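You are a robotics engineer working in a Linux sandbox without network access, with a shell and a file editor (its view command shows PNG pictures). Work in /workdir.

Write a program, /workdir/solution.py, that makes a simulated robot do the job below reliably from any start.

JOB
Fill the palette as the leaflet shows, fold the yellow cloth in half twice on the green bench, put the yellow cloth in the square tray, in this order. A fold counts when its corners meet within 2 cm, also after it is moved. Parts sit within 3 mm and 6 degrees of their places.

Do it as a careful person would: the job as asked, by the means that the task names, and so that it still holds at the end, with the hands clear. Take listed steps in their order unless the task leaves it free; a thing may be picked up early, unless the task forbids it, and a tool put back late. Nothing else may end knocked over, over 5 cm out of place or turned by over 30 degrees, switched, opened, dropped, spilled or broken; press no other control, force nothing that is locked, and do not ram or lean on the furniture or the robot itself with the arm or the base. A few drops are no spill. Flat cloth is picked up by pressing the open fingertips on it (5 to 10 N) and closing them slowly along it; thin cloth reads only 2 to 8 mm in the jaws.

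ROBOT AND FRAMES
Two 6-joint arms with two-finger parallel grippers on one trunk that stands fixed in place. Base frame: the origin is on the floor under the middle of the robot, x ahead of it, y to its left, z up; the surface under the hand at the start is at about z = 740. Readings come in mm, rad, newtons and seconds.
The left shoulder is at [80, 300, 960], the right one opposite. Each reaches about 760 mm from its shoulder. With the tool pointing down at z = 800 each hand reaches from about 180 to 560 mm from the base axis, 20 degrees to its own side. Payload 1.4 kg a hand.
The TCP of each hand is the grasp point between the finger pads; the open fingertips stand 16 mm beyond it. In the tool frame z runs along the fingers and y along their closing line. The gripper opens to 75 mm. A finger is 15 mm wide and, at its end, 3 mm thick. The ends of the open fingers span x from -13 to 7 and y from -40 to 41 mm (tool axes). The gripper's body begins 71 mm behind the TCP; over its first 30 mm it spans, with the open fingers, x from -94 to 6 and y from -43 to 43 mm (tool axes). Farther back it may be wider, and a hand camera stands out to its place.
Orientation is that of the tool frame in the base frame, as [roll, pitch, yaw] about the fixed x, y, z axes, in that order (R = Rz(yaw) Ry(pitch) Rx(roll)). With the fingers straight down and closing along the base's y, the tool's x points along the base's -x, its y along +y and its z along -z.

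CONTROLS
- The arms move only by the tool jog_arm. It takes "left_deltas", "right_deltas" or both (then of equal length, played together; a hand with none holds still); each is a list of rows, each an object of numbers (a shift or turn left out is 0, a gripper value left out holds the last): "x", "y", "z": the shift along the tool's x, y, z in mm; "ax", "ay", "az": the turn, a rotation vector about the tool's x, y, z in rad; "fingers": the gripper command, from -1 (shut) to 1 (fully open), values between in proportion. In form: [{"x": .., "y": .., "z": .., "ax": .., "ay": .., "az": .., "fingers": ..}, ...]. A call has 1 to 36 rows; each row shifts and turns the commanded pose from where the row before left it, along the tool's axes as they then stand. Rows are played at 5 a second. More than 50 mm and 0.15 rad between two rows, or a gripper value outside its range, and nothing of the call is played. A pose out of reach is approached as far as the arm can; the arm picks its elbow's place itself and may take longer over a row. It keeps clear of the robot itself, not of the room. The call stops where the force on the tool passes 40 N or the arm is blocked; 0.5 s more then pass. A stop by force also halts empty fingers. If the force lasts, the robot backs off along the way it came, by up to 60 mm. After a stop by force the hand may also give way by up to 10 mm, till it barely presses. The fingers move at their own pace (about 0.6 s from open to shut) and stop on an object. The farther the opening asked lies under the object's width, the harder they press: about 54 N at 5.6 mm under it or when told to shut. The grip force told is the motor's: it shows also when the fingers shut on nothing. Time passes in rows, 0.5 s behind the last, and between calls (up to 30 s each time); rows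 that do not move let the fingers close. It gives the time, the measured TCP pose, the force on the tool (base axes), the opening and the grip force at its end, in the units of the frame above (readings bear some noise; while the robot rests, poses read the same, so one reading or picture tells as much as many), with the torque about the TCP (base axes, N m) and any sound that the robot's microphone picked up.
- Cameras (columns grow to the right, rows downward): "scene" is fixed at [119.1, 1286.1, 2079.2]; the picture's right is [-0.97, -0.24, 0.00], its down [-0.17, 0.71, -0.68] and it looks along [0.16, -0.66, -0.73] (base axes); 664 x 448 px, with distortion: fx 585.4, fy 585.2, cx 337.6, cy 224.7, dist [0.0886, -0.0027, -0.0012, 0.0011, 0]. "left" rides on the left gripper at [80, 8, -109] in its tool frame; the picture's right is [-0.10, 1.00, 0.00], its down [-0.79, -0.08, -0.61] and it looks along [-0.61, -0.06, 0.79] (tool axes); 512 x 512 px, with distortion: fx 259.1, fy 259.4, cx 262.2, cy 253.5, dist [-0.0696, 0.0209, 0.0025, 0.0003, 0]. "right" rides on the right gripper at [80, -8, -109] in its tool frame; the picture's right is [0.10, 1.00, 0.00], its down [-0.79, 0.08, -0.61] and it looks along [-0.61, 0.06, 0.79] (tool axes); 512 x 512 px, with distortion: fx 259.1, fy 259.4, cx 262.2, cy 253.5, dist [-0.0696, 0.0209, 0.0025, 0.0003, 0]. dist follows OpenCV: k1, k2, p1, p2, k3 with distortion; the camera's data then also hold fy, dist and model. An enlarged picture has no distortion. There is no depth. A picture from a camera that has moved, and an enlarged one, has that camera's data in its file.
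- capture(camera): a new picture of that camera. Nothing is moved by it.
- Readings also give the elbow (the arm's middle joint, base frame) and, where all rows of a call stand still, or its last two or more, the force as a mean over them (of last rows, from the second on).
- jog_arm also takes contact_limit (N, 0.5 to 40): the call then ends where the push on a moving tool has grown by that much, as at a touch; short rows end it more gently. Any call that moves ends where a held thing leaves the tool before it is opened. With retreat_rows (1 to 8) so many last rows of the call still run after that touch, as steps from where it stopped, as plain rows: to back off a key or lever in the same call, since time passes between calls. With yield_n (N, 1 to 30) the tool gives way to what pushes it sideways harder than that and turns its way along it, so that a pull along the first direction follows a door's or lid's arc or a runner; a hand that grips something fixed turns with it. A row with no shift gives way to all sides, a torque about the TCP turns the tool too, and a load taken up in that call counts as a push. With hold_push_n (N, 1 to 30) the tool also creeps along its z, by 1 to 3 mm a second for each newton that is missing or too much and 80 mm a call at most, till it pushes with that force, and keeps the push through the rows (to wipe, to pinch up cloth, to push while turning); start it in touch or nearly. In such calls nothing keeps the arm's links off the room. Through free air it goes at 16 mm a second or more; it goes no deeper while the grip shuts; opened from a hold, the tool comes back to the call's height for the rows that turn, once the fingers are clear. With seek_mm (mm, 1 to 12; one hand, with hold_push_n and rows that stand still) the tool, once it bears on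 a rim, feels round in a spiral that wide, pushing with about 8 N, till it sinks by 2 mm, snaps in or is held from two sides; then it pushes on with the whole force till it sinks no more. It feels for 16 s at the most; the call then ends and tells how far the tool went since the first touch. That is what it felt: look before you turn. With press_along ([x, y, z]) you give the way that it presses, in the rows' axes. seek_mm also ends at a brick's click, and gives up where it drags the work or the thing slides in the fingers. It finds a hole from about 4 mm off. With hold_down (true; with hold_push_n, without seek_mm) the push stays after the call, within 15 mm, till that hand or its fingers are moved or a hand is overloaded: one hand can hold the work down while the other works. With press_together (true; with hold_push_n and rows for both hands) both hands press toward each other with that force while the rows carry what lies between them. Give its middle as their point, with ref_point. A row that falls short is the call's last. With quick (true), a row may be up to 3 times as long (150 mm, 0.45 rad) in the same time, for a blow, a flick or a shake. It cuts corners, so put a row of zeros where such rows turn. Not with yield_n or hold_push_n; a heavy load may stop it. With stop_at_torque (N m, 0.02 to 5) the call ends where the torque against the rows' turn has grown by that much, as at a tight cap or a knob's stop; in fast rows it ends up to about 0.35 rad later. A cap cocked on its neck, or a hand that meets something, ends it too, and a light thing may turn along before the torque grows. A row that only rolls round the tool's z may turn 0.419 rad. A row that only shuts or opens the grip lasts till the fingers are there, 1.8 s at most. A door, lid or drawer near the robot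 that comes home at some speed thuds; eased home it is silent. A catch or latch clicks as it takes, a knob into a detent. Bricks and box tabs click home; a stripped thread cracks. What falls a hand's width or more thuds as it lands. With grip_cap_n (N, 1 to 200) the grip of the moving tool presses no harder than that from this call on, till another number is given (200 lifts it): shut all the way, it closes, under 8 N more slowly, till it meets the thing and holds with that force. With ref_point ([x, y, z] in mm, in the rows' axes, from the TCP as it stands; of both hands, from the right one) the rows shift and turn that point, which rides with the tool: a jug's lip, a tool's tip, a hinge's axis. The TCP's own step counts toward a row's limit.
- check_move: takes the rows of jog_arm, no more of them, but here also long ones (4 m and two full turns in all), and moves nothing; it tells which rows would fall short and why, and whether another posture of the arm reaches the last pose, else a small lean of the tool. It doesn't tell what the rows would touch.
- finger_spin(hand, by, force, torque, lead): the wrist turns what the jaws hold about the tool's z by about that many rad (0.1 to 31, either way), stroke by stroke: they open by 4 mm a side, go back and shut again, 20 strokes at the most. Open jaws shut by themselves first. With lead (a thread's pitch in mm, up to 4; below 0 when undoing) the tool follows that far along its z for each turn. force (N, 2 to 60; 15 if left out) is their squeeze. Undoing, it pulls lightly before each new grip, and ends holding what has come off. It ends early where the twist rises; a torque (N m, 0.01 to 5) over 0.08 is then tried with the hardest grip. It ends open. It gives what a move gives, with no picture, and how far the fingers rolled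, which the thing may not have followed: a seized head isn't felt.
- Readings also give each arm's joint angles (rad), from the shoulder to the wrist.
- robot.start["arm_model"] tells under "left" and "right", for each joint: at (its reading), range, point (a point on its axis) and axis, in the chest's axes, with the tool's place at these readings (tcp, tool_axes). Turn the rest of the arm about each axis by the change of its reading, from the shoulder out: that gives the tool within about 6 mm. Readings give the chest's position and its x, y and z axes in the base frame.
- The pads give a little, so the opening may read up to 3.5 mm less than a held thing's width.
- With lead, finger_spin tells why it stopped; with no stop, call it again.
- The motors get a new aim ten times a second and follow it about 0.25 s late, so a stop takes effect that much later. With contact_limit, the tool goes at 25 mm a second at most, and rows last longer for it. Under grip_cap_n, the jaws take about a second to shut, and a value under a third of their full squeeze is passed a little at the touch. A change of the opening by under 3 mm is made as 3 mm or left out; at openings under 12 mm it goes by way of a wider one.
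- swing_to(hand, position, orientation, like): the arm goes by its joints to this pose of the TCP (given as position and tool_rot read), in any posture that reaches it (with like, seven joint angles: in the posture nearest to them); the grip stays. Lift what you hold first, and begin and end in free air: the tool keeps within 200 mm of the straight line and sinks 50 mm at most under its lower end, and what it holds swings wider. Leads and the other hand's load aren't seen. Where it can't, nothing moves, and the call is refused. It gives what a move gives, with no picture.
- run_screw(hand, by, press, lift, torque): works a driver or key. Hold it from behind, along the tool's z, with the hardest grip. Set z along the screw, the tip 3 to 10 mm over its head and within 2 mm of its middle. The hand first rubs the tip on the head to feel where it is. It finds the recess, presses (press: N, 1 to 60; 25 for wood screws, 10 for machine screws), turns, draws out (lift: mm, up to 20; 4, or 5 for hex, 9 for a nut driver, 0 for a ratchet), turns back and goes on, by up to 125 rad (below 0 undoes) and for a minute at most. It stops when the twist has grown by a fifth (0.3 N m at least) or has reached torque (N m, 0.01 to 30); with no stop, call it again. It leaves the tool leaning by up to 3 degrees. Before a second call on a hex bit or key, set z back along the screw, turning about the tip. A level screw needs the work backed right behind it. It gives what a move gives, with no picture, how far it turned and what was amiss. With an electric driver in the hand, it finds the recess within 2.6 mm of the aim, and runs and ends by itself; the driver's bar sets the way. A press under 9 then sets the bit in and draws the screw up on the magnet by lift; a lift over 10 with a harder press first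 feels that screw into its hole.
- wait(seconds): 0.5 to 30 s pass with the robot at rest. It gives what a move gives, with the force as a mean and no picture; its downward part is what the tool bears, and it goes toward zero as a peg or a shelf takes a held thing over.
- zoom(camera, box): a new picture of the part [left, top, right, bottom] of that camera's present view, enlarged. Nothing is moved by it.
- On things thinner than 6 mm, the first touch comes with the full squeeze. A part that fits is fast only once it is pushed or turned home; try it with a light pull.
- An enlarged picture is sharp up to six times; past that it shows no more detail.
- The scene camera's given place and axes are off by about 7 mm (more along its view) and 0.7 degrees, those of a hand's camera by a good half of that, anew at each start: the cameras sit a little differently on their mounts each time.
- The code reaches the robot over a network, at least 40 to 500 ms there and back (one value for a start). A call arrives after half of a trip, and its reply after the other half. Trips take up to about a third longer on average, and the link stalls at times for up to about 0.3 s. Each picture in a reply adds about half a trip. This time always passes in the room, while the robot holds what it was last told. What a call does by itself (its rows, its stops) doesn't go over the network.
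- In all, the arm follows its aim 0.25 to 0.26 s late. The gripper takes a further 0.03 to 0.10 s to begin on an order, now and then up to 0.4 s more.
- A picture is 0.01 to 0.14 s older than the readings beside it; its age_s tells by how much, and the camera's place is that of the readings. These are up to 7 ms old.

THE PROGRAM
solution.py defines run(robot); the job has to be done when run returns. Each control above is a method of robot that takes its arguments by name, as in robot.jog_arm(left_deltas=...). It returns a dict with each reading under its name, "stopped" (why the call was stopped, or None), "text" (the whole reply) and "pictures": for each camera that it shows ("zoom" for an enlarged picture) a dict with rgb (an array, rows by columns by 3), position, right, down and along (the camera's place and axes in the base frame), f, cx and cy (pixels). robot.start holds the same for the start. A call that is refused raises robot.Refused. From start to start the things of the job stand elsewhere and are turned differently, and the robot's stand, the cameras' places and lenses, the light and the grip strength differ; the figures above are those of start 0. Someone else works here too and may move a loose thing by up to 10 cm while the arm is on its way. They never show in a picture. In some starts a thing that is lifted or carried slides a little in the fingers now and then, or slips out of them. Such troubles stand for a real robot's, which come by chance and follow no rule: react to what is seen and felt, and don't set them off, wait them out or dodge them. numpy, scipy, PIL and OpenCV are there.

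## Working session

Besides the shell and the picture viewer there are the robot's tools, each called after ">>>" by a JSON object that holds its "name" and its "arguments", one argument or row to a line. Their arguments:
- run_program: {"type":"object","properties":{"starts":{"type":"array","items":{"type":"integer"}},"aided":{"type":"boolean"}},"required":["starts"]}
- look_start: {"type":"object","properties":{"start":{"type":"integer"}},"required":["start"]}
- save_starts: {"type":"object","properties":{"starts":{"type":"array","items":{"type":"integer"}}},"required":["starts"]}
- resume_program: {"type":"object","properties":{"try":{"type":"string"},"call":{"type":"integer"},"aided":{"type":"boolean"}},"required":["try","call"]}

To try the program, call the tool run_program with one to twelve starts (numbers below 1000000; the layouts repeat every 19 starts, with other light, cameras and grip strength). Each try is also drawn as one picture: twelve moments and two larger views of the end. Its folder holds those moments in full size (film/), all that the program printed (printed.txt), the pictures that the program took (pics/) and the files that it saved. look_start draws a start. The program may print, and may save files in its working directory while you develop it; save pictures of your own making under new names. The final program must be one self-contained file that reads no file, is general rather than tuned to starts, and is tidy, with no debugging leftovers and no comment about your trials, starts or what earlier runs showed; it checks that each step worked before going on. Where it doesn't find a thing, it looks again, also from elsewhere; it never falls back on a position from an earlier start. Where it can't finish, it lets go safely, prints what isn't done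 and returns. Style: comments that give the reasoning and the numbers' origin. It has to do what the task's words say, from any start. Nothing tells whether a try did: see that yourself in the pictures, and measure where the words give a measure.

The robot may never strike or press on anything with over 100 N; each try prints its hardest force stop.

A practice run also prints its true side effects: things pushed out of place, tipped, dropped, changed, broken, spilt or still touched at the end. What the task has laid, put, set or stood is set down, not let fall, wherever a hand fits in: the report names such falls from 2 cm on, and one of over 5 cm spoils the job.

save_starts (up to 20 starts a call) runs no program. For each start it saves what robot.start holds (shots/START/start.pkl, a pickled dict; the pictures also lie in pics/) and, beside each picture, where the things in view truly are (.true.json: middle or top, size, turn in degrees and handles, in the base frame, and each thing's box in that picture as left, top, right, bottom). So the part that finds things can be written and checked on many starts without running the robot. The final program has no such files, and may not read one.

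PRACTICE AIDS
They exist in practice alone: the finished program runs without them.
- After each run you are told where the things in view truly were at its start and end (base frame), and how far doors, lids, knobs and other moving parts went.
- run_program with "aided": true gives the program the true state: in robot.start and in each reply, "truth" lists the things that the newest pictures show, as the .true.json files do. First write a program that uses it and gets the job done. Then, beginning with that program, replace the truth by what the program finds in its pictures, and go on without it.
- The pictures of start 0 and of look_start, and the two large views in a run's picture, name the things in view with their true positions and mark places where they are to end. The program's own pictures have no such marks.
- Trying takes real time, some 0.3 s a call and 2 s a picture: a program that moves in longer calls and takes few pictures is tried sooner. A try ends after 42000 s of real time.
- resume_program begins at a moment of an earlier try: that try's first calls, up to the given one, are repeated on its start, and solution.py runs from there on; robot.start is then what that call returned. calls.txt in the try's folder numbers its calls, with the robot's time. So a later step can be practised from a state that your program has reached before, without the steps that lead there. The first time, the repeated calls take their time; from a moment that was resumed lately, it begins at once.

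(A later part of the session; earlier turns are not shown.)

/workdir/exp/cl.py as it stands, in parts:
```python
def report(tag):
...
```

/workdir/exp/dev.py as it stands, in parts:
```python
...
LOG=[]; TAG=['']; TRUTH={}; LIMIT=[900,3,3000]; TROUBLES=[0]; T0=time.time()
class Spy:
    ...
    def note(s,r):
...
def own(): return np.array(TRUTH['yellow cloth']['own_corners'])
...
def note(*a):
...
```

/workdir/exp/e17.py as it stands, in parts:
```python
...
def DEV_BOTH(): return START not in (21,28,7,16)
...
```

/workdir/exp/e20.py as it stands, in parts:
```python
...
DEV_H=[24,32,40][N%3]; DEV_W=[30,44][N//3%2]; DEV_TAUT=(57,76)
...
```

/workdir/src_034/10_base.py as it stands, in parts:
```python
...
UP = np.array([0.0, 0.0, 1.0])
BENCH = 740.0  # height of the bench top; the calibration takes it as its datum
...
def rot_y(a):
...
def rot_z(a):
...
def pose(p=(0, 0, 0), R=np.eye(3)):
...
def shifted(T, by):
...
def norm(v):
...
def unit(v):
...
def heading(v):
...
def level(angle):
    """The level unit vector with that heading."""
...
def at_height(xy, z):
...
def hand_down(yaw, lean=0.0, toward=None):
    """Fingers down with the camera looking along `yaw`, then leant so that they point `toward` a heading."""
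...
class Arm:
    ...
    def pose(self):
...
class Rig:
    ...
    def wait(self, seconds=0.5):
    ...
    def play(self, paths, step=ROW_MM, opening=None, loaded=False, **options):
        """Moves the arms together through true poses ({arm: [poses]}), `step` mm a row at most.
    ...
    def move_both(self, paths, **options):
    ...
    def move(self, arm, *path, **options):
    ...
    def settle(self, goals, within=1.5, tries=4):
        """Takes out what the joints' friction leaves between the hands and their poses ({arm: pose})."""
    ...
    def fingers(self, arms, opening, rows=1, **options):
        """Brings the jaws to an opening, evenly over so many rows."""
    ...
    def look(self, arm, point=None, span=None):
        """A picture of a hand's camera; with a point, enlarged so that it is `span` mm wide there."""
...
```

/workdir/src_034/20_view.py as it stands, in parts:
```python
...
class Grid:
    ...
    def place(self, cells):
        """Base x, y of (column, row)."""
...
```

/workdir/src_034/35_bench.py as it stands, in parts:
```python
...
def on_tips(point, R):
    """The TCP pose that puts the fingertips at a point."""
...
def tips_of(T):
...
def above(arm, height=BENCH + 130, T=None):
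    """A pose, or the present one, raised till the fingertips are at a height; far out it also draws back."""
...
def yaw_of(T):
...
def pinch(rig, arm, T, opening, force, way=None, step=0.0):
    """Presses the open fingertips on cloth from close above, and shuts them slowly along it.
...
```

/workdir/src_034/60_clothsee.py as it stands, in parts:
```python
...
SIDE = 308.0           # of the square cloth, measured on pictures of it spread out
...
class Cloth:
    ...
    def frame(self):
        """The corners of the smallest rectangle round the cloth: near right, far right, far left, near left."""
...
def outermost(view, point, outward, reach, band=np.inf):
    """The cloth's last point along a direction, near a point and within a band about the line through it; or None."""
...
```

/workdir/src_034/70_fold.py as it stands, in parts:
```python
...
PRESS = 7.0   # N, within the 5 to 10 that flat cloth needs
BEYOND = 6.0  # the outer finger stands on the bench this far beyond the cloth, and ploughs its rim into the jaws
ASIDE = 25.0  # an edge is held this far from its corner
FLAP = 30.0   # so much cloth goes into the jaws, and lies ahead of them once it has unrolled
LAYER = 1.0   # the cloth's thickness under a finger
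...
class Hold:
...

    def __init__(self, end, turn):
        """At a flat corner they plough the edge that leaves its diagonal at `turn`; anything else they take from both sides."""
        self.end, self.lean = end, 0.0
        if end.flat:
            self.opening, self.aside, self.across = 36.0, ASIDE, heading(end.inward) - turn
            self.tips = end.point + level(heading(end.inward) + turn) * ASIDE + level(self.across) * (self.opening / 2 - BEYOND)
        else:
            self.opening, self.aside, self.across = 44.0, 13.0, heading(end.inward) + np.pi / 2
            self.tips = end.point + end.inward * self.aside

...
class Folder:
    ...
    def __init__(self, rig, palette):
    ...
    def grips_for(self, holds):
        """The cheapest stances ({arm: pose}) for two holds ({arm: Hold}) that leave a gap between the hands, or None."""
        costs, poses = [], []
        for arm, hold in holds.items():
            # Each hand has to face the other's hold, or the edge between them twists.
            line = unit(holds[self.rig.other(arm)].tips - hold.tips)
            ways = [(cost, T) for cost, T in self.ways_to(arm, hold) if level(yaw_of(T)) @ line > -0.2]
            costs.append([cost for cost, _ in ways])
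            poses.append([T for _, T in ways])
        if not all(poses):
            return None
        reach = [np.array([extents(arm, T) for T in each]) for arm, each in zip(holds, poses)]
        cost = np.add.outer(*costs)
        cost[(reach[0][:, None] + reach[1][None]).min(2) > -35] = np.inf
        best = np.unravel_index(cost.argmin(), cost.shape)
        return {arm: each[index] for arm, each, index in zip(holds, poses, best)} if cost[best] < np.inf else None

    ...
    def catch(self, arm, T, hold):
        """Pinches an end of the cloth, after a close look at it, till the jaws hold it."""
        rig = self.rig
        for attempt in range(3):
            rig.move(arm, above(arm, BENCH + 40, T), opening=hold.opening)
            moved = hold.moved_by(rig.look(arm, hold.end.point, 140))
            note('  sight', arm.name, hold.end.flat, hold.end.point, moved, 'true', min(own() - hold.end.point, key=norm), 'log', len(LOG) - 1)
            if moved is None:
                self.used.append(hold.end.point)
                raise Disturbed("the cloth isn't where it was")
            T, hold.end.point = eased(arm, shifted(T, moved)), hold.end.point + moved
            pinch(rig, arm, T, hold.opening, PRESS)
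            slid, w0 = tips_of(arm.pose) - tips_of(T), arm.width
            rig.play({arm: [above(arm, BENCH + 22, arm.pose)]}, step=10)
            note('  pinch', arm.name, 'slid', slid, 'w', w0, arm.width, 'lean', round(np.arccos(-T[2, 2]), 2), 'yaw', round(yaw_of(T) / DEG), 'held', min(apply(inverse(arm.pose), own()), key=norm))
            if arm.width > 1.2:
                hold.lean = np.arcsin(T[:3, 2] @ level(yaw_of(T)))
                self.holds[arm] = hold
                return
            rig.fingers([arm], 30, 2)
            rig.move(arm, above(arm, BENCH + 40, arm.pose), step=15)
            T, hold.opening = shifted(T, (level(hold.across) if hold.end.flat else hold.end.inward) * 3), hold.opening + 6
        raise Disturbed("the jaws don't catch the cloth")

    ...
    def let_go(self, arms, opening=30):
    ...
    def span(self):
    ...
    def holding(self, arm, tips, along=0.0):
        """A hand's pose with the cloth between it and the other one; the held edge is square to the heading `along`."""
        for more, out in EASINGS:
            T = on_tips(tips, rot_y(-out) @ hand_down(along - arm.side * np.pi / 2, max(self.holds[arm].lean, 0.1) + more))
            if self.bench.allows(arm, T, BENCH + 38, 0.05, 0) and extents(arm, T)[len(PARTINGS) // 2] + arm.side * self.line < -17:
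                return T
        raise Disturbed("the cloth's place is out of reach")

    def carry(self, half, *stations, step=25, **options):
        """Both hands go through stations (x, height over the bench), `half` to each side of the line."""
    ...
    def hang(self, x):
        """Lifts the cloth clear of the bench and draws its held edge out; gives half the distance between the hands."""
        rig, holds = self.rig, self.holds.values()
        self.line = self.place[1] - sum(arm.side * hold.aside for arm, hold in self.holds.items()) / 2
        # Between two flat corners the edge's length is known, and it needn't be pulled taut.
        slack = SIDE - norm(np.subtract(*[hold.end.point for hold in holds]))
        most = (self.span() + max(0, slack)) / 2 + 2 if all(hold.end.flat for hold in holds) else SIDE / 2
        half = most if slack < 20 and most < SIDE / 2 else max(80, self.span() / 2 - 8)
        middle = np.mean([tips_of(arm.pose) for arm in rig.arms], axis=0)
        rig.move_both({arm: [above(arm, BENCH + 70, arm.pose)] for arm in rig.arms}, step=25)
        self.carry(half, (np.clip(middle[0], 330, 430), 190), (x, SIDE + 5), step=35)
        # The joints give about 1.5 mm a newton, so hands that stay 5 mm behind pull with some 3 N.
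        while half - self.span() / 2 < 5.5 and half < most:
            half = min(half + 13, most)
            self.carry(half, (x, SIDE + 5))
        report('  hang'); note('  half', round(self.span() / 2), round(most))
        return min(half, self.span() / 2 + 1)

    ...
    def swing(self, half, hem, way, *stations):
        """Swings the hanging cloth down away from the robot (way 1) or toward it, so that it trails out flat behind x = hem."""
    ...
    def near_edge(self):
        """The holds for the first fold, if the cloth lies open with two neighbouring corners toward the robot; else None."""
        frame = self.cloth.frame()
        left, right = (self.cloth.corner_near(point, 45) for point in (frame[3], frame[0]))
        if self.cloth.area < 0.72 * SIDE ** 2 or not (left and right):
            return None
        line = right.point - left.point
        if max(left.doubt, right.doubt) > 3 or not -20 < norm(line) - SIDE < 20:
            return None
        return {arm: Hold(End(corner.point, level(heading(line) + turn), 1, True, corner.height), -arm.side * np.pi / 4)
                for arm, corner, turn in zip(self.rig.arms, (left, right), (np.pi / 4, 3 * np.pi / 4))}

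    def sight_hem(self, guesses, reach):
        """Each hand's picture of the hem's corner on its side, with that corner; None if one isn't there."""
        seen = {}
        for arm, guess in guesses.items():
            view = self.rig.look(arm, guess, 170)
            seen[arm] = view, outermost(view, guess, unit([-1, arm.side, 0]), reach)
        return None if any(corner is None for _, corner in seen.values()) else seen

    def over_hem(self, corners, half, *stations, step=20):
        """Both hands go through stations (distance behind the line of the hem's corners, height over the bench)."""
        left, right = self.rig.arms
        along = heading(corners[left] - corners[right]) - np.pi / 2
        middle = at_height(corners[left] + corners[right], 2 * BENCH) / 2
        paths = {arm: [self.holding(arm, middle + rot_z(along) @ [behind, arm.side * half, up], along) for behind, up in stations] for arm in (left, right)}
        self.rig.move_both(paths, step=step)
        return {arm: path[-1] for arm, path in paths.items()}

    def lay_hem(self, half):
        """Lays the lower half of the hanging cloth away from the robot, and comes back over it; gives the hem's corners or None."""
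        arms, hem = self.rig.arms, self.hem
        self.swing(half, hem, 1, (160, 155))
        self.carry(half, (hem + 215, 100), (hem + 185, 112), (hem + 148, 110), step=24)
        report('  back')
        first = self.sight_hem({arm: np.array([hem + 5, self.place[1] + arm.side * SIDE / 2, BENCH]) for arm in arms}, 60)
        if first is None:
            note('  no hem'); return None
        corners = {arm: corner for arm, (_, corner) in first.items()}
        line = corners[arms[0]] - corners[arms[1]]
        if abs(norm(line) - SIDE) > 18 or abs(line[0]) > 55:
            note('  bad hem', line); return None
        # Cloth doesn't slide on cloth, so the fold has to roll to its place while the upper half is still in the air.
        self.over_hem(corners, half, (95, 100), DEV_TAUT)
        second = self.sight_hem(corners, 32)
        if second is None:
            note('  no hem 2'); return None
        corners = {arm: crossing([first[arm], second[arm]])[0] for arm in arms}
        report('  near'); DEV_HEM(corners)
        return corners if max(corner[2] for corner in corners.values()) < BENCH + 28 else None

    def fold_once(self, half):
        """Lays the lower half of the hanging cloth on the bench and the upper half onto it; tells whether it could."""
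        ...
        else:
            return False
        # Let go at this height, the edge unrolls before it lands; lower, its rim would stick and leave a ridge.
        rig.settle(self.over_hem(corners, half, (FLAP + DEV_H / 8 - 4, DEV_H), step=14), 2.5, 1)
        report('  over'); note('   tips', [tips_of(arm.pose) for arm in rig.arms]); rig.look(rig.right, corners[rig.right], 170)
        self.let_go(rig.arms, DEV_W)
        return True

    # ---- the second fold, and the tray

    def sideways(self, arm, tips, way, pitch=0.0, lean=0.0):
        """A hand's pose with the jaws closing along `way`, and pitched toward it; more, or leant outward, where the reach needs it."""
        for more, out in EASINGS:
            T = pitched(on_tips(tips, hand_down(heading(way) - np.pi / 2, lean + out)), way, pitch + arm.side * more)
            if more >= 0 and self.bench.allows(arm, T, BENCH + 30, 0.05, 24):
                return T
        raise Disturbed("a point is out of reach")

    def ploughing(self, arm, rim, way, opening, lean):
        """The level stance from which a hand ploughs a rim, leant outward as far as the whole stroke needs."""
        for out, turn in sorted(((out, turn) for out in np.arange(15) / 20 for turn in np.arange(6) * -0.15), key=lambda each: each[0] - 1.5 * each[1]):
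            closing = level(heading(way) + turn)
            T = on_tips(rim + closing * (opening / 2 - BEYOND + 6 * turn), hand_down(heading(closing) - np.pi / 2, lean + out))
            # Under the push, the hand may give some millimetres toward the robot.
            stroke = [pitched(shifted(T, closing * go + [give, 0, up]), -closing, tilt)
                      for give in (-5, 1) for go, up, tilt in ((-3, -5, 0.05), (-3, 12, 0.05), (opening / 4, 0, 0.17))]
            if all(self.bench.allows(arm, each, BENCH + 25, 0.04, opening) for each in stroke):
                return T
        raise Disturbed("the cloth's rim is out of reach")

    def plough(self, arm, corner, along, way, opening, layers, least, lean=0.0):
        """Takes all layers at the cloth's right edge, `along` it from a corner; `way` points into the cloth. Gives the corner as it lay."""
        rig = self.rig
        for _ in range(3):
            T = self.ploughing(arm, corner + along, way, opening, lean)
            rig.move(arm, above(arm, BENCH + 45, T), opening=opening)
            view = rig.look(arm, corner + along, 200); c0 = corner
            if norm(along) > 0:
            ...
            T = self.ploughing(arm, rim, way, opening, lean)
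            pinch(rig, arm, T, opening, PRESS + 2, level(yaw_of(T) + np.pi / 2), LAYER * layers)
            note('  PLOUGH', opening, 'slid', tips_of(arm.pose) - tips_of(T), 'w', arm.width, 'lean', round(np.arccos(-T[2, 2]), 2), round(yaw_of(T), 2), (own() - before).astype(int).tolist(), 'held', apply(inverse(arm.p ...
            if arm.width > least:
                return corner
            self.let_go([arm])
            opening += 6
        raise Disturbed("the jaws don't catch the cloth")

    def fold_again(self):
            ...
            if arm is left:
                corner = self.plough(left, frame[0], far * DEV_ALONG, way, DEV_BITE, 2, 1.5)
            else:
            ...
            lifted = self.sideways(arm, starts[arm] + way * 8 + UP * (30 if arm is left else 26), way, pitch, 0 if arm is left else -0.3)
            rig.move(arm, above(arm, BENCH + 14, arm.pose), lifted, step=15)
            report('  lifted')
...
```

```bash
cd /workdir && ls runs | grep "^03[012]"; for d in runs/032*; do echo $d; cut -c1-220 $d/notes.txt | grep -A6 TRIAL | head -30; done; grep -h "PLOUGH" runs/034*/notes.txt runs/033*/notes.txt | cut -c1-250; grep -n -A16 "def hand_is_clear" src/30_calib.py
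```

```text
030_start21
031_start21
032_start21
runs/032_start21
TRIAL right [ 303.6 -154.   740. ] [ 306.4 -148.2  741.5] open 40 force 9 h 2 top 12 follow 0.0 lean 0.05 yaw -1 log 0
    pressed slid [-1.5  1.3 -0.8] tilt 2.7 w 39.8 F [-1.4 -1.   9.4] [[0, 0, 0], [-8, 0, -3], [0, 0, 0], [0, 0, 0]] log 1
    shut slid [-1.1  4.3 -0.8] tilt 4.5 w 23.7 F [-0.1 -1.2 11.1] [[-1, -3, 0], [-8, 5, 3], [3, 1, 2], [0, -3, 1]] log 1
    shut slid [-1.3  4.8 -0.7] tilt 7.4 w 13.0 F [ 0.2 -0.5 10.2] [[-2, -8, 0], [-6, 6, 7], [4, 5, 2], [-2, -8, 1]] log 2
    shut slid [-1.6  5.4 -1.1] tilt 13.1 w 4.4 F [ 0.4 -2.6 11.2] [[-4, -14, -1], [-4, 5, -1], [2, 17, 0], [-5, -13, 1]] log 3
    up slid [-5.1  6.8 22. ] tilt 12.6 w 4.2 F [ 1.   0.  -1.1] [[-5, -15, -1], [-9, 7, 21], [-2, 20, 21], [-5, -15, 1]] log 3
    held [[26, -9, 9], [28, -2, 16]]
--
TRIAL right [ 408.8 -155.9  740. ] [ 409.2 -166.9  741.5] open 40 force 9 h 2 top 12 follow 0.0 lean 0.05 yaw -1 log 4
    pressed slid [-0.3 -0.8 -2.4] tilt 2.5 w 40.3 F [-2.4 -0.4  7.7] [[0, 0, 0], [-1, 0, -1], [0, 0, 0], [0, 0, 0]] log 5
    shut slid [-0.3 -0.5 -2.8] tilt 5.0 w 18.5 F [ 0.5 -0.2 10. ] [[7, -7, 1], [0, -16, -12], [-1, -16, -3], [6, -7, 1]] log 5
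    shut slid [-0.1  0.8 -2.8] tilt 12.8 w 2.9 F [-0.9 -1.4  9.8] [[11, -16, 0], [11, -25, -12], [8, -26, -3], [10, -16, 0]] log 6
    up slid [-3.   4.  11.2] tilt 12.3 w 2.9 F [ 0.2 -0.4 -1.4] [[11, -16, 0], [12, -25, -12], [8, -26, -3], [10, -16, 0]] log 6
    held []
    after [[299, 133, 749], [273, -177, 744], [273, -175, 741], [290, 129, 756]] d [  4  12 305 307 309 311] 0.51 761.0
TRIAL left [309.4 168.2 740. ] [311.9 128.9 741.5] open 40 force 9 h 2 top 12 follow 0.0 lean 0.05 yaw -1 log 7
    pressed slid [ 1.9 -1.6  3.5] tilt 2.8 w 39.8 F [-0.4  2.4  9. ] [[-3, -6, 10], [0, 0, 0], [0, 0, 0], [-3, 1, -3]] log 8
    shut slid [ 2.8 -5.9  3.5] tilt 5.0 w 24.4 F [0.6 1.2 9.7] [[0, -11, 18], [1, 0, 0], [0, 0, 0], [5, -6, 7]] log 8
    shut slid [ 2.5 -9.4  3.6] tilt 8.1 w 13.0 F [ 0.8  0.2 11.1] [[3, -23, 26], [-1, 2, -1], [-1, 2, 0], [6, -17, 14]] log 9
    shut slid [ 2.5 -9.3  4.2] tilt 14.0 w 3.6 F [0.7 0.3 9.6] [[0, -19, 25], [-3, 12, -1], [-3, 11, 0], [9, -14, 15]] log 10
    up slid [-1.8 -8.1 17.1] tilt 12.3 w 3.1 F [-0.6  0.3 -0.9] [[-4, -17, 38], [-4, 17, -1], [-4, 16, 0], [5, -12, 27]] log 10
    held [[12, 1, -15], [12, 3, -11]]
  PLOUGH 40 slid [5.3 2.4 6.3] w 2.4 lean 0.2 0.04 [[-10, -14, 0], [12, -16, -2], [8, -7, 0], [-4, -13, 0]] held [[59, 268, 32], [25, -25, 13], [29, -14, 13], [32, 290, 34]]
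  PLOUGH 38 slid [-3.8 16.9  1.8] w 2.4 lean 0.3 0.04 [[3, 5, 0], [2, 0, 2], [3, 0, -3], [7, 2, 0]] held [[108, 257, 91], [93, -10, 18], [92, -13, 44], [80, 276, 79]]
  PLOUGH 40 slid [2.1 6.8 2.4] w 3.3 lean 0.0 0.03 [[-4, -11, 0], [29, -5, 30], [20, 16, 18], [-5, -12, 0]] held [[54, 277, 50], [20, -13, -14], [11, 0, -3], [28, 281, 51]]
  PLOUGH 38 slid [-4.6 16.3 -0.2] w 3.3 lean 0.3 0.03 [[5, 1, 2], [0, 1, 0], [0, 0, 0], [6, -1, 0]] held [[102, 264, 94], [91, 21, 9], [82, 20, 26], [75, 266, 88]]
  PLOUGH 46 slid [ 4.3 29.3  1.3] w 7.7 lean 0.0 0.07 [[-19, -14, -2], [-23, -19, 0], [-18, -14, -2], [-16, -5, 0]] held [[98, 89, 30], [111, 102, 27], [88, 89, 27], [71, 93, 35]]
  PLOUGH 40 slid [4.  1.8 7. ] w 2.2 lean 0.25 0.06 [[-4, -14, 2], [19, -11, 0], [10, -10, 0], [-2, -12, 0]] held [[64, 278, 30], [33, -24, 11], [32, -17, 11], [32, 287, 30]]
  PLOUGH 38 slid [-2.3 15.6  0.2] w 3.1 lean 0.3 0.06 [[5, 1, 3], [0, 0, 0], [0, 0, -2], [5, -1, 0]] held [[113, 267, 93], [108, -3, 18], [105, -15, 39], [86, 274, 79]]
  PLOUGH 40 slid [ 7.8 -1.1  8.2] w 2.5 lean 0.3 0.05 [[-7, -21, -2], [13, -20, 0], [9, -14, 0], [-6, -13, -4]] held [[37, 283, 33], [42, -24, 5], [48, -17, 5], [52, 288, 21]]
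  PLOUGH 38 slid [-2.3 13.6  2.3] w 4.2 lean 0.3 0.05 [[7, -2, 0], [0, 0, 0], [0, 0, 0], [8, 0, 0]] held [[70, 268, 84], [84, -6, 16], [105, -11, 41], [89, 275, 86]]
  PLOUGH 46 slid [ 1.3 23.2  2.7] w 7.6 lean 0.0 0.21 [[5, 11, -1], [5, 11, -1], [2, 13, 1], [6, 12, -1]] held [[57, 115, 38], [54, 128, 9], [77, 54, 8], [76, 124, 42]]
  PLOUGH 40 slid [10.8  5.8  8.3] w 1.8 lean 0.25 0.06 [[-1, -4, 0], [16, 1, 15], [4, -8, 0], [-1, -4, 0]] held [[58, 289, 37], [28, -7, -1], [51, -7, 7], [40, 301, 43]]
  PLOUGH 38 slid [-2.7 13.3 -0.6] w 4.2 lean 0.3 0.06 [[4, 0, 0], [0, 0, 0], [0, 0, 2], [5, 0, 0]] held [[100, 274, 94], [101, 18, 18], [117, -7, 50], [80, 286, 90]]
  PLOUGH 40 slid [4.6 0.  8.6] w 8.6 lean 0.3 0.07 [[-17, -25, -4], [26, -9, 25], [10, -9, 0], [-3, -12, 0]] held [[81, 273, 29], [19, -17, -11], [39, -16, 9], [51, 289, 37]]
  PLOUGH 38 slid [-0.3 12.2  0.9] w 8.4 lean 0.3 0.07 [[0, -1, 1], [0, 0, 0], [0, 0, 0], [3, -1, 0]] held [[127, 263, 102], [101, 21, 15], [104, -13, 42], [93, 279, 92]]
  PLOUGH 46 slid [ 2.  26.6  0.5] w 9.9 lean 0.0 0.17 [[-9, -12, -2], [-10, -11, 1], [-3, -12, 1], [-12, -7, 0]] held [[113, 99, 35], [105, 97, 21], [103, 66, 13], [78, 120, 37]]
  PLOUGH 40 slid [18.2 -2.3  8.8] w 2.5 lean 0.35 -0.75 [[-18, -25, -16], [27, -14, 0], [24, 0, 11], [-2, -24, 0]] held [[232, 160, -61], [19, -27, 12], [12, -7, 6], [229, 178, -44]]
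  PLOUGH 38 slid [-0.5 14.  -3.4] w 4.2 lean 0.3 0.0 [[6, -1, -1], [1, 0, 2], [0, 0, 0], [7, -3, 0]] held [[119, 270, 88], [88, -2, 15], [79, 17, 19], [96, 274, 91]]
  PLOUGH 46 slid [ 1.6 24.1 -3.5] w 4.2 lean 0.0 0.07 [[3, 10, -2], [3, 8, -2], [5, 5, -2], [5, 9, -2]] held [[71, 120, 19], [72, 124, 18], [58, 112, 19], [53, 120, 31]]
  PLOUGH 52 slid [ 2.3 26.3 -3.7] w 4.5 lean 0.0 0.07 [[-14, -9, -4], [-15, -11, -4], [-9, -9, -3], [-12, -7, -1]] held [[85, 91, 17], [86, 94, 15], [67, 83, 17], [64, 94, 27]]
  PLOUGH 40 slid [2.4 1.5 6.6] w 2.2 lean 0.1 0.05 [[-8, -16, 0], [4, -2, 2], [6, -6, 0], [-3, -10, 0]] held [[51, 277, 43], [32, -12, 15], [22, -12, 18], [16, 290, 48]]
  PLOUGH 38 slid [-1.9 18.  -2.3] w 2.6 lean 0.3 0.05 [[7, 0, 0], [-1, 0, 0], [-1, 0, 0], [7, -1, 0]] held [[115, 261, 101], [120, 0, 29], [111, -17, 46], [82, 273, 92]]
  PLOUGH 40 slid [4.2 3.1 6.1] w 2.5 lean 0.1 0.0 [[-2, -13, 0], [33, -26, 0], [28, -10, 0], [-4, -10, 1]] held [[26, 276, 46], [33, -19, 15], [27, -23, 15], [47, 275, 28]]
  PLOUGH 38 slid [-3.5 14.9  3.7] w 3.5 lean 0.3 0.0 [[5, -2, 0], [1, 0, 1], [3, -2, -6], [4, -2, 0]] held [[59, 263, 87], [68, 2, 26], [93, -32, 45], [86, 262, 79]]
  PLOUGH 46 slid [ 1.9 24.5  0.2] w 8.2 lean 0.0 0.09 [[-1, 1, 0], [-5, 1, -8], [2, 0, 0], [-4, 0, -2]] held [[55, 107, 34], [82, 120, 21], [61, 56, 12], [79, 103, 19]]
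  PLOUGH 40 slid [ 6.7 -0.9  7.6] w 2.8 lean 0.2 0.01 [[-17, -24, -5], [17, -23, -1], [7, -10, 2], [-1, -13, 5]] held [[76, 271, 25], [39, -23, 11], [47, -13, 8], [39, 291, 26]]
  PLOUGH 38 slid [-0.7 13.2  2.5] w 8.4 lean 0.3 0.01 [[1, 1, 1], [0, 0, 0], [2, -1, -3], [1, -1, 0]] held [[128, 258, 100], [109, 2, 19], [111, -19, 47], [96, 278, 83]]
  PLOUGH 40 slid [3.8 7.7 5.8] w 3.1 lean 0.1 -0.07 [[-11, -13, -2], [5, 9, 13], [15, 12, 14], [-5, -11, 0]] held [[34, 272, 45], [18, -4, 1], [16, -4, 3], [14, 277, 56]]
  PLOUGH 38 slid [-3.1 17.9  0.6] w 2.8 lean 0.3 -0.07 [[6, -1, -1], [0, 0, 0], [0, 0, 0], [5, -3, 0]] held [[105, 251, 88], [111, 6, 32], [109, 4, 31], [83, 253, 89]]
  PLOUGH 44 slid [-4.1 18.9  1. ] w 2.4 lean 0.3 -0.07 [[1, -1, 0], [0, 0, 0], [0, 0, 0], [0, 0, 0]] held [[103, 241, 91], [110, -2, 32], [108, -4, 31], [82, 244, 91]]
  PLOUGH 50 slid [-3.7 23.7  0.9] w 2.8 lean 0.3 -0.07 [[1, 0, 0], [0, 0, 0], [0, 0, 0], [1, 0, 0]] held [[98, 235, 89], [105, -7, 29], [103, -9, 28], [77, 238, 89]]
  PLOUGH 40 slid [5.5 7.5 5.2] w 2.8 lean 0.2 -0.08 [[-5, -13, 0], [34, 9, 15], [27, 17, 19], [-6, -11, -1]] held [[47, 279, 38], [-3, -1, -2], [23, 1, -3], [54, 272, 24]]
  PLOUGH 46 slid [5.2 5.6 5.3] w 3.6 lean 0.25 -0.08 [[-2, -6, 0], [5, -14, -2], [16, -8, -11], [-3, -5, 0]] held [[58, 274, 27], [30, -23, -16], [39, -26, 4], [65, 268, 13]]
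  PLOUGH 38 slid [-2.  16.  -2.4] w 2.6 lean 0.3 -0.08 [[4, -1, 0], [0, 1, 0], [0, 0, 0], [4, -1, -1]] held [[92, 271, 86], [90, 40, 2], [102, 14, 12], [106, 265, 79]]
  PLOUGH 44 slid [-2.1 19.4 -2.3] w 2.2 lean 0.3 -0.08 [[6, -2, -1], [0, 0, 0], [0, 0, 0], [6, -2, 0]] held [[89, 255, 84], [95, 25, 2], [107, 0, 13], [103, 249, 76]]
  PLOUGH 50 slid [-2.6 20.3 -2.4] w 3.0 lean 0.3 -0.08 [[5, -2, 1], [-1, 0, 1], [-2, 3, -1], [4, -1, 0]] held [[83, 253, 79], [91, 25, 0], [103, 4, 13], [98, 247, 72]]
  PLOUGH 44 slid [ 6.8 25.7 -1.2] w 10.0 lean 0.0 -0.08 [[-3, 13, 0], [-3, 9, 0], [-5, 5, -1], [-3, 13, 0]] held [[84, 97, 32], [90, 143, 40], [91, 130, 29], [88, 95, 33]]
  PLOUGH 40 slid [1.7 2.3 5.8] w 3.4 lean 0.0 -0.06 [[-13, -15, -4], [1, 11, -3], [11, 9, 11], [-13, -11, -2]] held [[13, 281, 56], [22, 3, 19], [26, -2, 9], [21, 276, 52]]
  PLOUGH 38 slid [-0.3  6.1 -1.2] w 3.4 lean 0.3 -0.06 [[12, -7, 1], [0, 0, 0], [1, 1, 0], [12, -6, 0]] held [[73, 278, 83], [101, 13, 41], [109, 20, 34], [80, 274, 83]]
  PLOUGH 44 slid [ 5.1 14.7 -0.9] w 4.2 lean 0.0 -0.16 [[-7, -10, 0], [-10, -10, 0], [-8, -9, 2], [-6, -11, 0]] held [[65, 94, 35], [73, 122, 22], [73, 104, 22], [68, 84, 33]]
  PLOUGH 50 slid [ 5.2 15.8 -0.7] w 9.5 lean 0.0 -0.16 [[-5, -13, 0], [-8, -13, 0], [-6, -13, 0], [-4, -14, 0]] held [[71, 74, 31], [83, 100, 17], [81, 83, 17], [73, 62, 28]]
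  PLOUGH 40 slid [2.8 0.5 6.5] w 8.7 lean 0.2 -0.01 [[-10, -10, -3], [-2, -6, 5], [10, -12, 0], [-6, -7, 0]] held [[42, 285, 34], [22, -16, 4], [27, -22, 13], [32, 290, 44]]
  PLOUGH 38 slid [-1.6 17.8 -0. ] w 4.2 lean 0.3 -0.01 [[6, 0, 0], [0, 0, 0], [0, 0, 0], [4, -1, 0]] held [[97, 270, 89], [98, 3, 20], [111, -3, 32], [85, 273, 93]]
  PLOUGH 44 slid [ 5.1 26.7 -0.7] w 11.8 lean 0.0 0.0 [[-8, 1, 0], [-8, 2, 0], [-6, 3, -1], [-8, 2, 0]] held [[100, 100, 33], [97, 119, 23], [97, 85, 20], [87, 108, 35]]
  PLOUGH 40 slid [5.1 6.5 7. ] w 4.8 lean 0.2 -0.04 [[-8, -9, 2], [4, 8, 11], [16, -1, -3], [-3, -8, 0]] held [[40, 282, 35], [12, -2, -2], [22, -19, 14], [47, 278, 30]]
  PLOUGH 38 slid [-0.6 13.4 -0.5] w 2.7 lean 0.3 -0.04 [[6, -4, 0], [0, 1, 0], [0, 0, -1], [6, -3, 0]] held [[104, 274, 83], [102, 27, 24], [104, -2, 27], [113, 271, 82]]
  PLOUGH 44 slid [-2.6 16.5 -0.5] w 3.4 lean 0.3 -0.04 [[6, -3, 1], [0, 0, 0], [0, 0, 0], [6, -3, 0]] held [[93, 267, 80], [97, 23, 24], [101, -6, 27], [102, 264, 81]]
  PLOUGH 44 slid [ 9.9 27.6 -0.5] w 9.2 lean 0.0 -0.07 [[11, 9, 0], [11, 9, 0], [11, 8, 0], [10, 9, 0]] held [[76, 104, 32], [73, 123, 38], [75, 119, 24], [81, 106, 34]]
  PLOUGH 40 slid [5.4 6.9 7.3] w 2.9 lean 0.2 -0.04 [[-4, -13, 1], [9, 5, 24], [37, 11, 24], [-7, -13, 0]] held [[45, 282, 41], [16, -3, -13], [9, -3, -4], [54, 274, 26]]
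  PLOUGH 38 slid [ 0.5 16.  -0.6] w 3.1 lean 0.3 -0.04 [[8, -3, 0], [0, 0, 0], [0, 0, 0], [8, -2, 0]] held [[84, 271, 85], [83, 40, 24], [83, 24, 15], [99, 264, 77]]
  PLOUGH 44 slid [ 4.6 25.9 -0.6] w 9.1 lean 0.0 0.0 [[-20, -15, -1], [-30, -10, 0], [-23, -10, 2], [-19, -14, -1]] held [[109, 81, 28], [96, 120, 31], [94, 103, 23], [109, 77, 30]]
  PLOUGH 40 slid [ 8.2 -3.1 12.6] w 2.4 lean 0.2 -0.02 [[-15, -25, 2], [17, -18, 13], [19, -11, 0], [-7, -19, -1]] held [[60, 277, 42], [22, -19, 0], [35, -22, 17], [67, 282, 47]]
  PLOUGH 46 slid [3.3 1.1 7.4] w 3.5 lean 0.15 -0.02 [[1, 0, 0], [12, 3, 18], [19, 6, 21], [1, 0, 0]] held [[48, 268, 45], [27, -5, -10], [28, -11, -4], [54, 272, 51]]
  PLOUGH 40 slid [14.4 -7.1  8.8] w 2.5 lean 0.45 -0.36 [[-8, -37, -2], [29, -25, 23], [38, -21, 18], [-3, -35, 0]] held [[122, 235, -37], [11, -24, -19], [11, -22, -11], [146, 239, -20]]
  PLOUGH 46 slid [13.4 -7.2  8.6] w 4.2 lean 0.55 -0.21 [[0, -2, 0], [13, -20, 0], [24, -20, 16], [1, -2, 0]] held [[90, 253, -30], [44, -4, -17], [15, -21, -23], [114, 259, -14]]
  PLOUGH 40 slid [4.  7.4 6.5] w 4.0 lean 0.15 -0.07 [[-5, -11, -4], [5, -5, 3], [12, 14, 8], [-3, -9, 0]] held [[55, 273, 43], [31, -18, 6], [35, -6, 7], [4, 270, 55]]
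  PLOUGH 38 slid [-2.  17.8 -2.6] w 2.6 lean 0.3 -0.07 [[8, -4, 3], [0, 0, 0], [0, 0, 0], [5, -5, 0]] held [[102, 263, 91], [107, 1, 13], [110, 0, 36], [55, 258, 79]]
  PLOUGH 44 slid [-4.  17.9 -2.6] w 2.9 lean 0.3 -0.07 [[9, -1, 6], [0, 0, 0], [0, -1, 0], [1, -1, 0]] held [[99, 261, 80], [108, -2, 14], [112, -3, 36], [57, 254, 75]]
  PLOUGH 44 slid [ 8.7 27.4 -1.6] w 10.2 lean 0.0 -0.06 [[-4, 5, 0], [-5, 5, 0], [-2, 2, 0], [-1, 11, 0]] held [[94, 102, 33], [92, 112, 34], [92, 105, 19], [39, 92, 31]]
  PLOUGH 40 slid [2.9 3.9 7.2] w 3.1 lean 0.15 -0.01 [[-15, -16, -3], [19, 7, 24], [17, 8, 22], [-3, -16, 0]] held [[48, 278, 56], [-1, -1, -5], [16, -4, -3], [22, 277, 62]]
  PLOUGH 38 slid [-2.3  8.2  2.7] w 2.5 lean 0.3 -0.01 [[5, -5, -1], [0, 0, 0], [0, 0, 0], [6, -5, 0]] held [[107, 278, 106], [84, 34, 24], [103, 30, 31], [80, 278, 98]]
  PLOUGH 44 slid [-5.7  7.1  2.6] w 5.3 lean 0.3 -0.01 [[8, -5, -1], [0, 0, 0], [0, 0, 0], [9, -6, 0]] held [[91, 273, 100], [76, 34, 22], [94, 30, 29], [63, 272, 91]]
  PLOUGH 44 slid [ 2.5 10.7  1.5] w 10.5 lean 0.0 0.0 [[-10, -11, 0], [-14, -10, 0], [-8, -9, 2], [-10, -7, 0]] held [[90, 99, 35], [60, 131, 41], [60, 99, 13], [60, 100, 35]]
106:def hand_is_clear(arm, T, floor, margin=0.08, opening=JAW):
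107-    """Whether the arm reaches T with all of the hand above `floor` and clear of the robot's chest plate."""
108-    hand = hand_points(opening)
109-    x, _, z = apply(T, hand).T
110-    # The plate reaches to x = 130. Below z = 850 the robot keeps its hands, as it reads them, beyond x = 159.
111-    if z.min() < floor or np.any((z < 1100) & (x < 140)) or arm.slack(T) < margin:
112-        return False
113-    return not np.any((z < 850) & (apply(arm.read_of(T), hand)[:, 0] < 162))
114-
115-
116-def camera_on(arm, R, target, distance, ray=(0.0, -0.42)):
117-    """The TCP pose, turned as R, whose camera has `target` at that distance along a ray (x, y at depth 1)."""
118-    return pose(target - R @ apply(arm.mount, unit([*ray, 1]) * distance), R)
119-
120-
121-def calibration_poses(arm, palette, count):
122-    """Poses that see all the palette and, together, tell most about the arm's errors."""
```

```bash
cd /workdir && python3 - <<'EOF'
import re
p='src/70_fold.py'; s=open(p).read()
s=s.replace('''ASIDE = 25.0  # an edge is held this far from its corner
''','''ASIDE = 22.0  # an edge is held this far from its corner
''')
s=s.replace('''        self.end, self.lean = end, 0.0
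        if end.flat:
            self.opening, self.aside, self.across = 36.0, ASIDE, heading(end.inward) - turn
            self.tips = end.point + level(heading(end.inward) + turn) * ASIDE + level(self.across) * (self.opening / 2 - BEYOND)
''','''        self.end, self.at_side = end, at_side
        self.lean = self.floor = None  # the hand's lean, and the fingertips' height as read on the bench
        if end.flat:
            self.opening, self.aside, self.across = 36.0, DEV_ASIDE if at_side else ASIDE, heading(end.inward) - turn
            self.tips = end.point + level(heading(end.inward) + turn) * self.aside + level(self.across) * (self.opening / 2 - BEYOND)
''')
s=s.replace("def __init__(self, end, turn):\n        \"\"\"At a flat","def __init__(self, end, turn, at_side=False):\n        \"\"\"At a flat")
s=s.replace("if level(yaw_of(T)) @ line > -0.2]","if hold.at_side or level(yaw_of(T)) @ line > -0.2]")
s=s.replace('''            rig.play({arm: [above(arm, BENCH + 22, arm.pose)]}, step=10)
''','''            hold.floor = tips_of(arm.pose)[2]
            if hold.at_side:
                hold.aside = (tips_of(arm.pose) - hold.end.point) @ level(yaw_of(T))
            # The next pinch at the other side will draw the cloth its way.
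            slack = level(hold.across) * 25 * (hold.at_side and not self.holds)
            rig.play({arm: [above(arm, BENCH + 22, arm.pose), above(arm, BENCH + 22, shifted(arm.pose, slack))][:1 + slack.any()]}, step=10)
''')
s=s.replace('''            T = on_tips(tips, rot_y(-out) @ hand_down(along - arm.side * np.pi / 2, max(self.holds[arm].lean, 0.1) + more))
''','''            hold, inward = self.holds[arm], along - arm.side * np.pi / 2
            R = hand_down(along, more, inward) if hold.at_side else hand_down(inward, max(hold.lean, 0.1) + more)
            T = on_tips(tips, rot_y(-out) @ R)
''')
s=s.replace('''        self.line = self.place[1] - sum(arm.side * hold.aside for arm, hold in self.holds.items()) / 2
''','''        self.line = self.place[1] - sum(arm.side * hold.aside for arm, hold in self.holds.items() if not hold.at_side) / 2
''')
s=s.replace('''        half = most if slack < 20 and most < SIDE / 2 else max(80, self.span() / 2 - 8)
''','''        half = most if slack < 20 and most < SIDE / 2 else max(80, self.span() / 2 - 8)
        if all(hold.at_side for hold in holds):
            most = SIDE / 2 - 20
            half = SIDE / 2 - np.mean([hold.opening for hold in holds]) + BEYOND - 2
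''')
s=s.replace("True, corner.height), -arm.side * np.pi / 4)","True, corner.height), arm.side * np.pi / 4, True)")
a=s.index("    def sight_hem("); b=s.index("    # ---- the second fold")
s=s[:a]+'''    def sight_hem(self, guesses, reach):
        """Where the hem's corners would lie if they were flat, from their two edges; None if one isn't there."""
        corners, inward = {}, unit(np.subtract(*guesses.values()))
        onward = np.cross(inward, UP)
        for arm, guess in guesses.items():
            view, outward = self.rig.look(arm, guess + onward * 30, 240), inward * arm.side
            tip = outermost(view, guess, unit(outward - onward), reach)
            if tip is None:
                return None
            edges = [outermost(view, tip + along * 40, out, 35, 6) for along, out in ((-outward, -onward), (onward, outward))]
            note('   sight', arm.name, 'tip', tip, 'edges', edges, 'true', min(own(), key=lambda p: norm(p - tip) + p[2]), 'log', len(LOG) - 1)
            hem, side = (tip if edge is None else edge for edge in edges)
            corners[arm] = at_height(hem + outward * ((side - hem) @ outward), BENCH)
        return corners

    def over_hem(self, corners, half, *stations, step=20):
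        """Both hands take their corners through stations (distance behind the hem's corners, height over the bench)."""
        left, right = self.rig.arms
        along = heading(corners[left] - corners[right]) - np.pi / 2
        middle = (corners[left] + corners[right]) / 2
        paths = {arm: [self.holding(arm, at_height(middle, hold.floor) + rot_z(along) @ [behind + hold.aside, arm.side * half, up], along)
                       for behind, up in stations] for arm, hold in self.holds.items()}
        self.rig.move_both(paths, step=step)
        return {arm: path[-1] for arm, path in paths.items()}

    def lay_hem(self, half):
        """Lays the lower half of the hanging cloth away from the robot, and comes back over it; gives the hem's corners or None."""
        arms, hem = self.rig.arms, self.hem
        self.swing(half, hem - 8, 1, (168, 158))
        self.carry(half, (hem + 215, 103), (hem + 185, 115), (hem + 148, 113), (hem + 115, 100), (hem + 88, 82), step=24)
        report('  back')
        corners = self.sight_hem({arm: np.array([hem, self.line + arm.side * SIDE / 2, BENCH]) for arm in arms}, 60)
        if corners is None:
            note('  no hem'); return None
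        line = corners[arms[0]] - corners[arms[1]]
        if abs(norm(line) - SIDE) > 18 or abs(line[0]) > 55:
            note('  bad hem', line); return None
        # Cloth doesn't slide on cloth, so the fold has to roll to its place while the upper half is still in the air.
        self.over_hem(corners, half, *DEV_TAUT)
        report('  near')
        return self.sight_hem(corners, 36)

    def fold_once(self, half):
        """Lays the lower half of the hanging cloth on the bench and the upper half onto it; tells whether it could."""
        rig = self.rig
        for _ in range(3):
            corners = self.lay_hem(half)
            if corners:
                break
            self.carry(half, (self.hem + 140, 200), (self.hem + 20, SIDE + 20), step=35)
            rig.wait(1.0)
        else:
            return False
        goals = self.over_hem(corners, half, (1, DEV_H), step=12)
        rig.settle(goals, 2, 2)
        report('  over'); note('   tips', [tips_of(arm.pose) for arm in rig.arms], 'corners', list(corners.values()), 'aside', [(round(h.aside), round(h.floor)) for h in self.holds.values()]); [rig.look(arm, corners[arm] + [40, 0, 0], 240) for arm in rig.arms]
        rig.fingers(rig.arms, 40, 2)
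        report('  open'); [rig.look(arm, corners[arm] + [20, 0, 0], 130) for arm in rig.arms]
        # Each inner finger strokes out the arch that the jaws leave.
        outward = unit(corners[rig.left] - corners[rig.right])
        rig.play({arm: [on_tips(at_height(tips_of(arm.pose), hold.floor) + outward * arm.side * out + UP * up, arm.pose[:3, :3])
                        for out, up in ((10, max(DEV_H, 13)), (22, 9), (27, -4))] for arm, hold in self.holds.items()}, step=8, loaded=True)
        report('  pat'); note('   tips', [tips_of(arm.pose) for arm in rig.arms], [arm.force for arm in rig.arms])
        rig.move_both({arm: [above(arm, BENCH + 55, arm.pose)] for arm in rig.arms}, step=20)
        return True

'''+s[b:]
s=s.replace("for turn in np.arange(6) * -0.15), key=lambda each: each[0] - 1.5 * each[1]):","for turn in np.arange(7) * -0.15), key=lambda each: each[0] + 1.5 * abs(each[1] - slant)):")
s=s.replace("def ploughing(self, arm, rim, way, opening, lean):","def ploughing(self, arm, rim, way, opening, lean, slant):")
s=s.replace("layers, least, lean=0.0):","layers, least, lean=0.0, slant=0.0):").replace("way, opening, lean)\n","way, opening, lean, slant)\n")
s=s.replace("pinch(rig, arm, T, opening, PRESS + 2, level(yaw_of(T) + np.pi / 2), LAYER * layers)","DEV_PINCH2(rig, arm, T, opening, PRESS + 2, level(yaw_of(T) + np.pi / 2), LAYER * layers)")
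s=s.replace("            if arm.width > least:\n                return corner\n            self.let_go([arm])\n            opening += 6\n",
"""            rig.play({arm: [above(arm, tips_of(arm.pose)[2] + 16, arm.pose)]}, step=10)
            if arm.width > least and DEV_BOTH(arm):
                return corner
            rig.play({arm: [shifted(arm.pose, -UP * 12)]}, step=10)
            self.let_go([arm])
            opening += 4
""")
s=s.replace("self.plough(left, frame[0], far * DEV_ALONG, way, DEV_BITE, 2, 1.5)","self.plough(left, frame[0], far * DEV_ALONG, way, DEV_BITE, 2, 1.5, 0, DEV_SLANT)")
s=s.replace("rig.move(arm, above(arm, BENCH + 14, arm.pose), lifted, step=15)","rig.move(arm, lifted, step=15)")
open(p,'w').write(s)
EOF
grep -n "slant" src/70_fold.py
```

```text
339:    def ploughing(self, arm, rim, way, opening, lean, slant):
341:        for out, turn in sorted(((out, turn) for out in np.arange(15) / 20 for turn in np.arange(7) * -0.15), key=lambda each: each[0] + 1.5 * abs(each[1] - slant)):
351:    def plough(self, arm, corner, along, way, opening, layers, least, lean=0.0, slant=0.0):
355:            T = self.ploughing(arm, corner + along, way, opening, lean, slant)
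366:            T = self.ploughing(arm, rim, way, opening, lean, slant)
```

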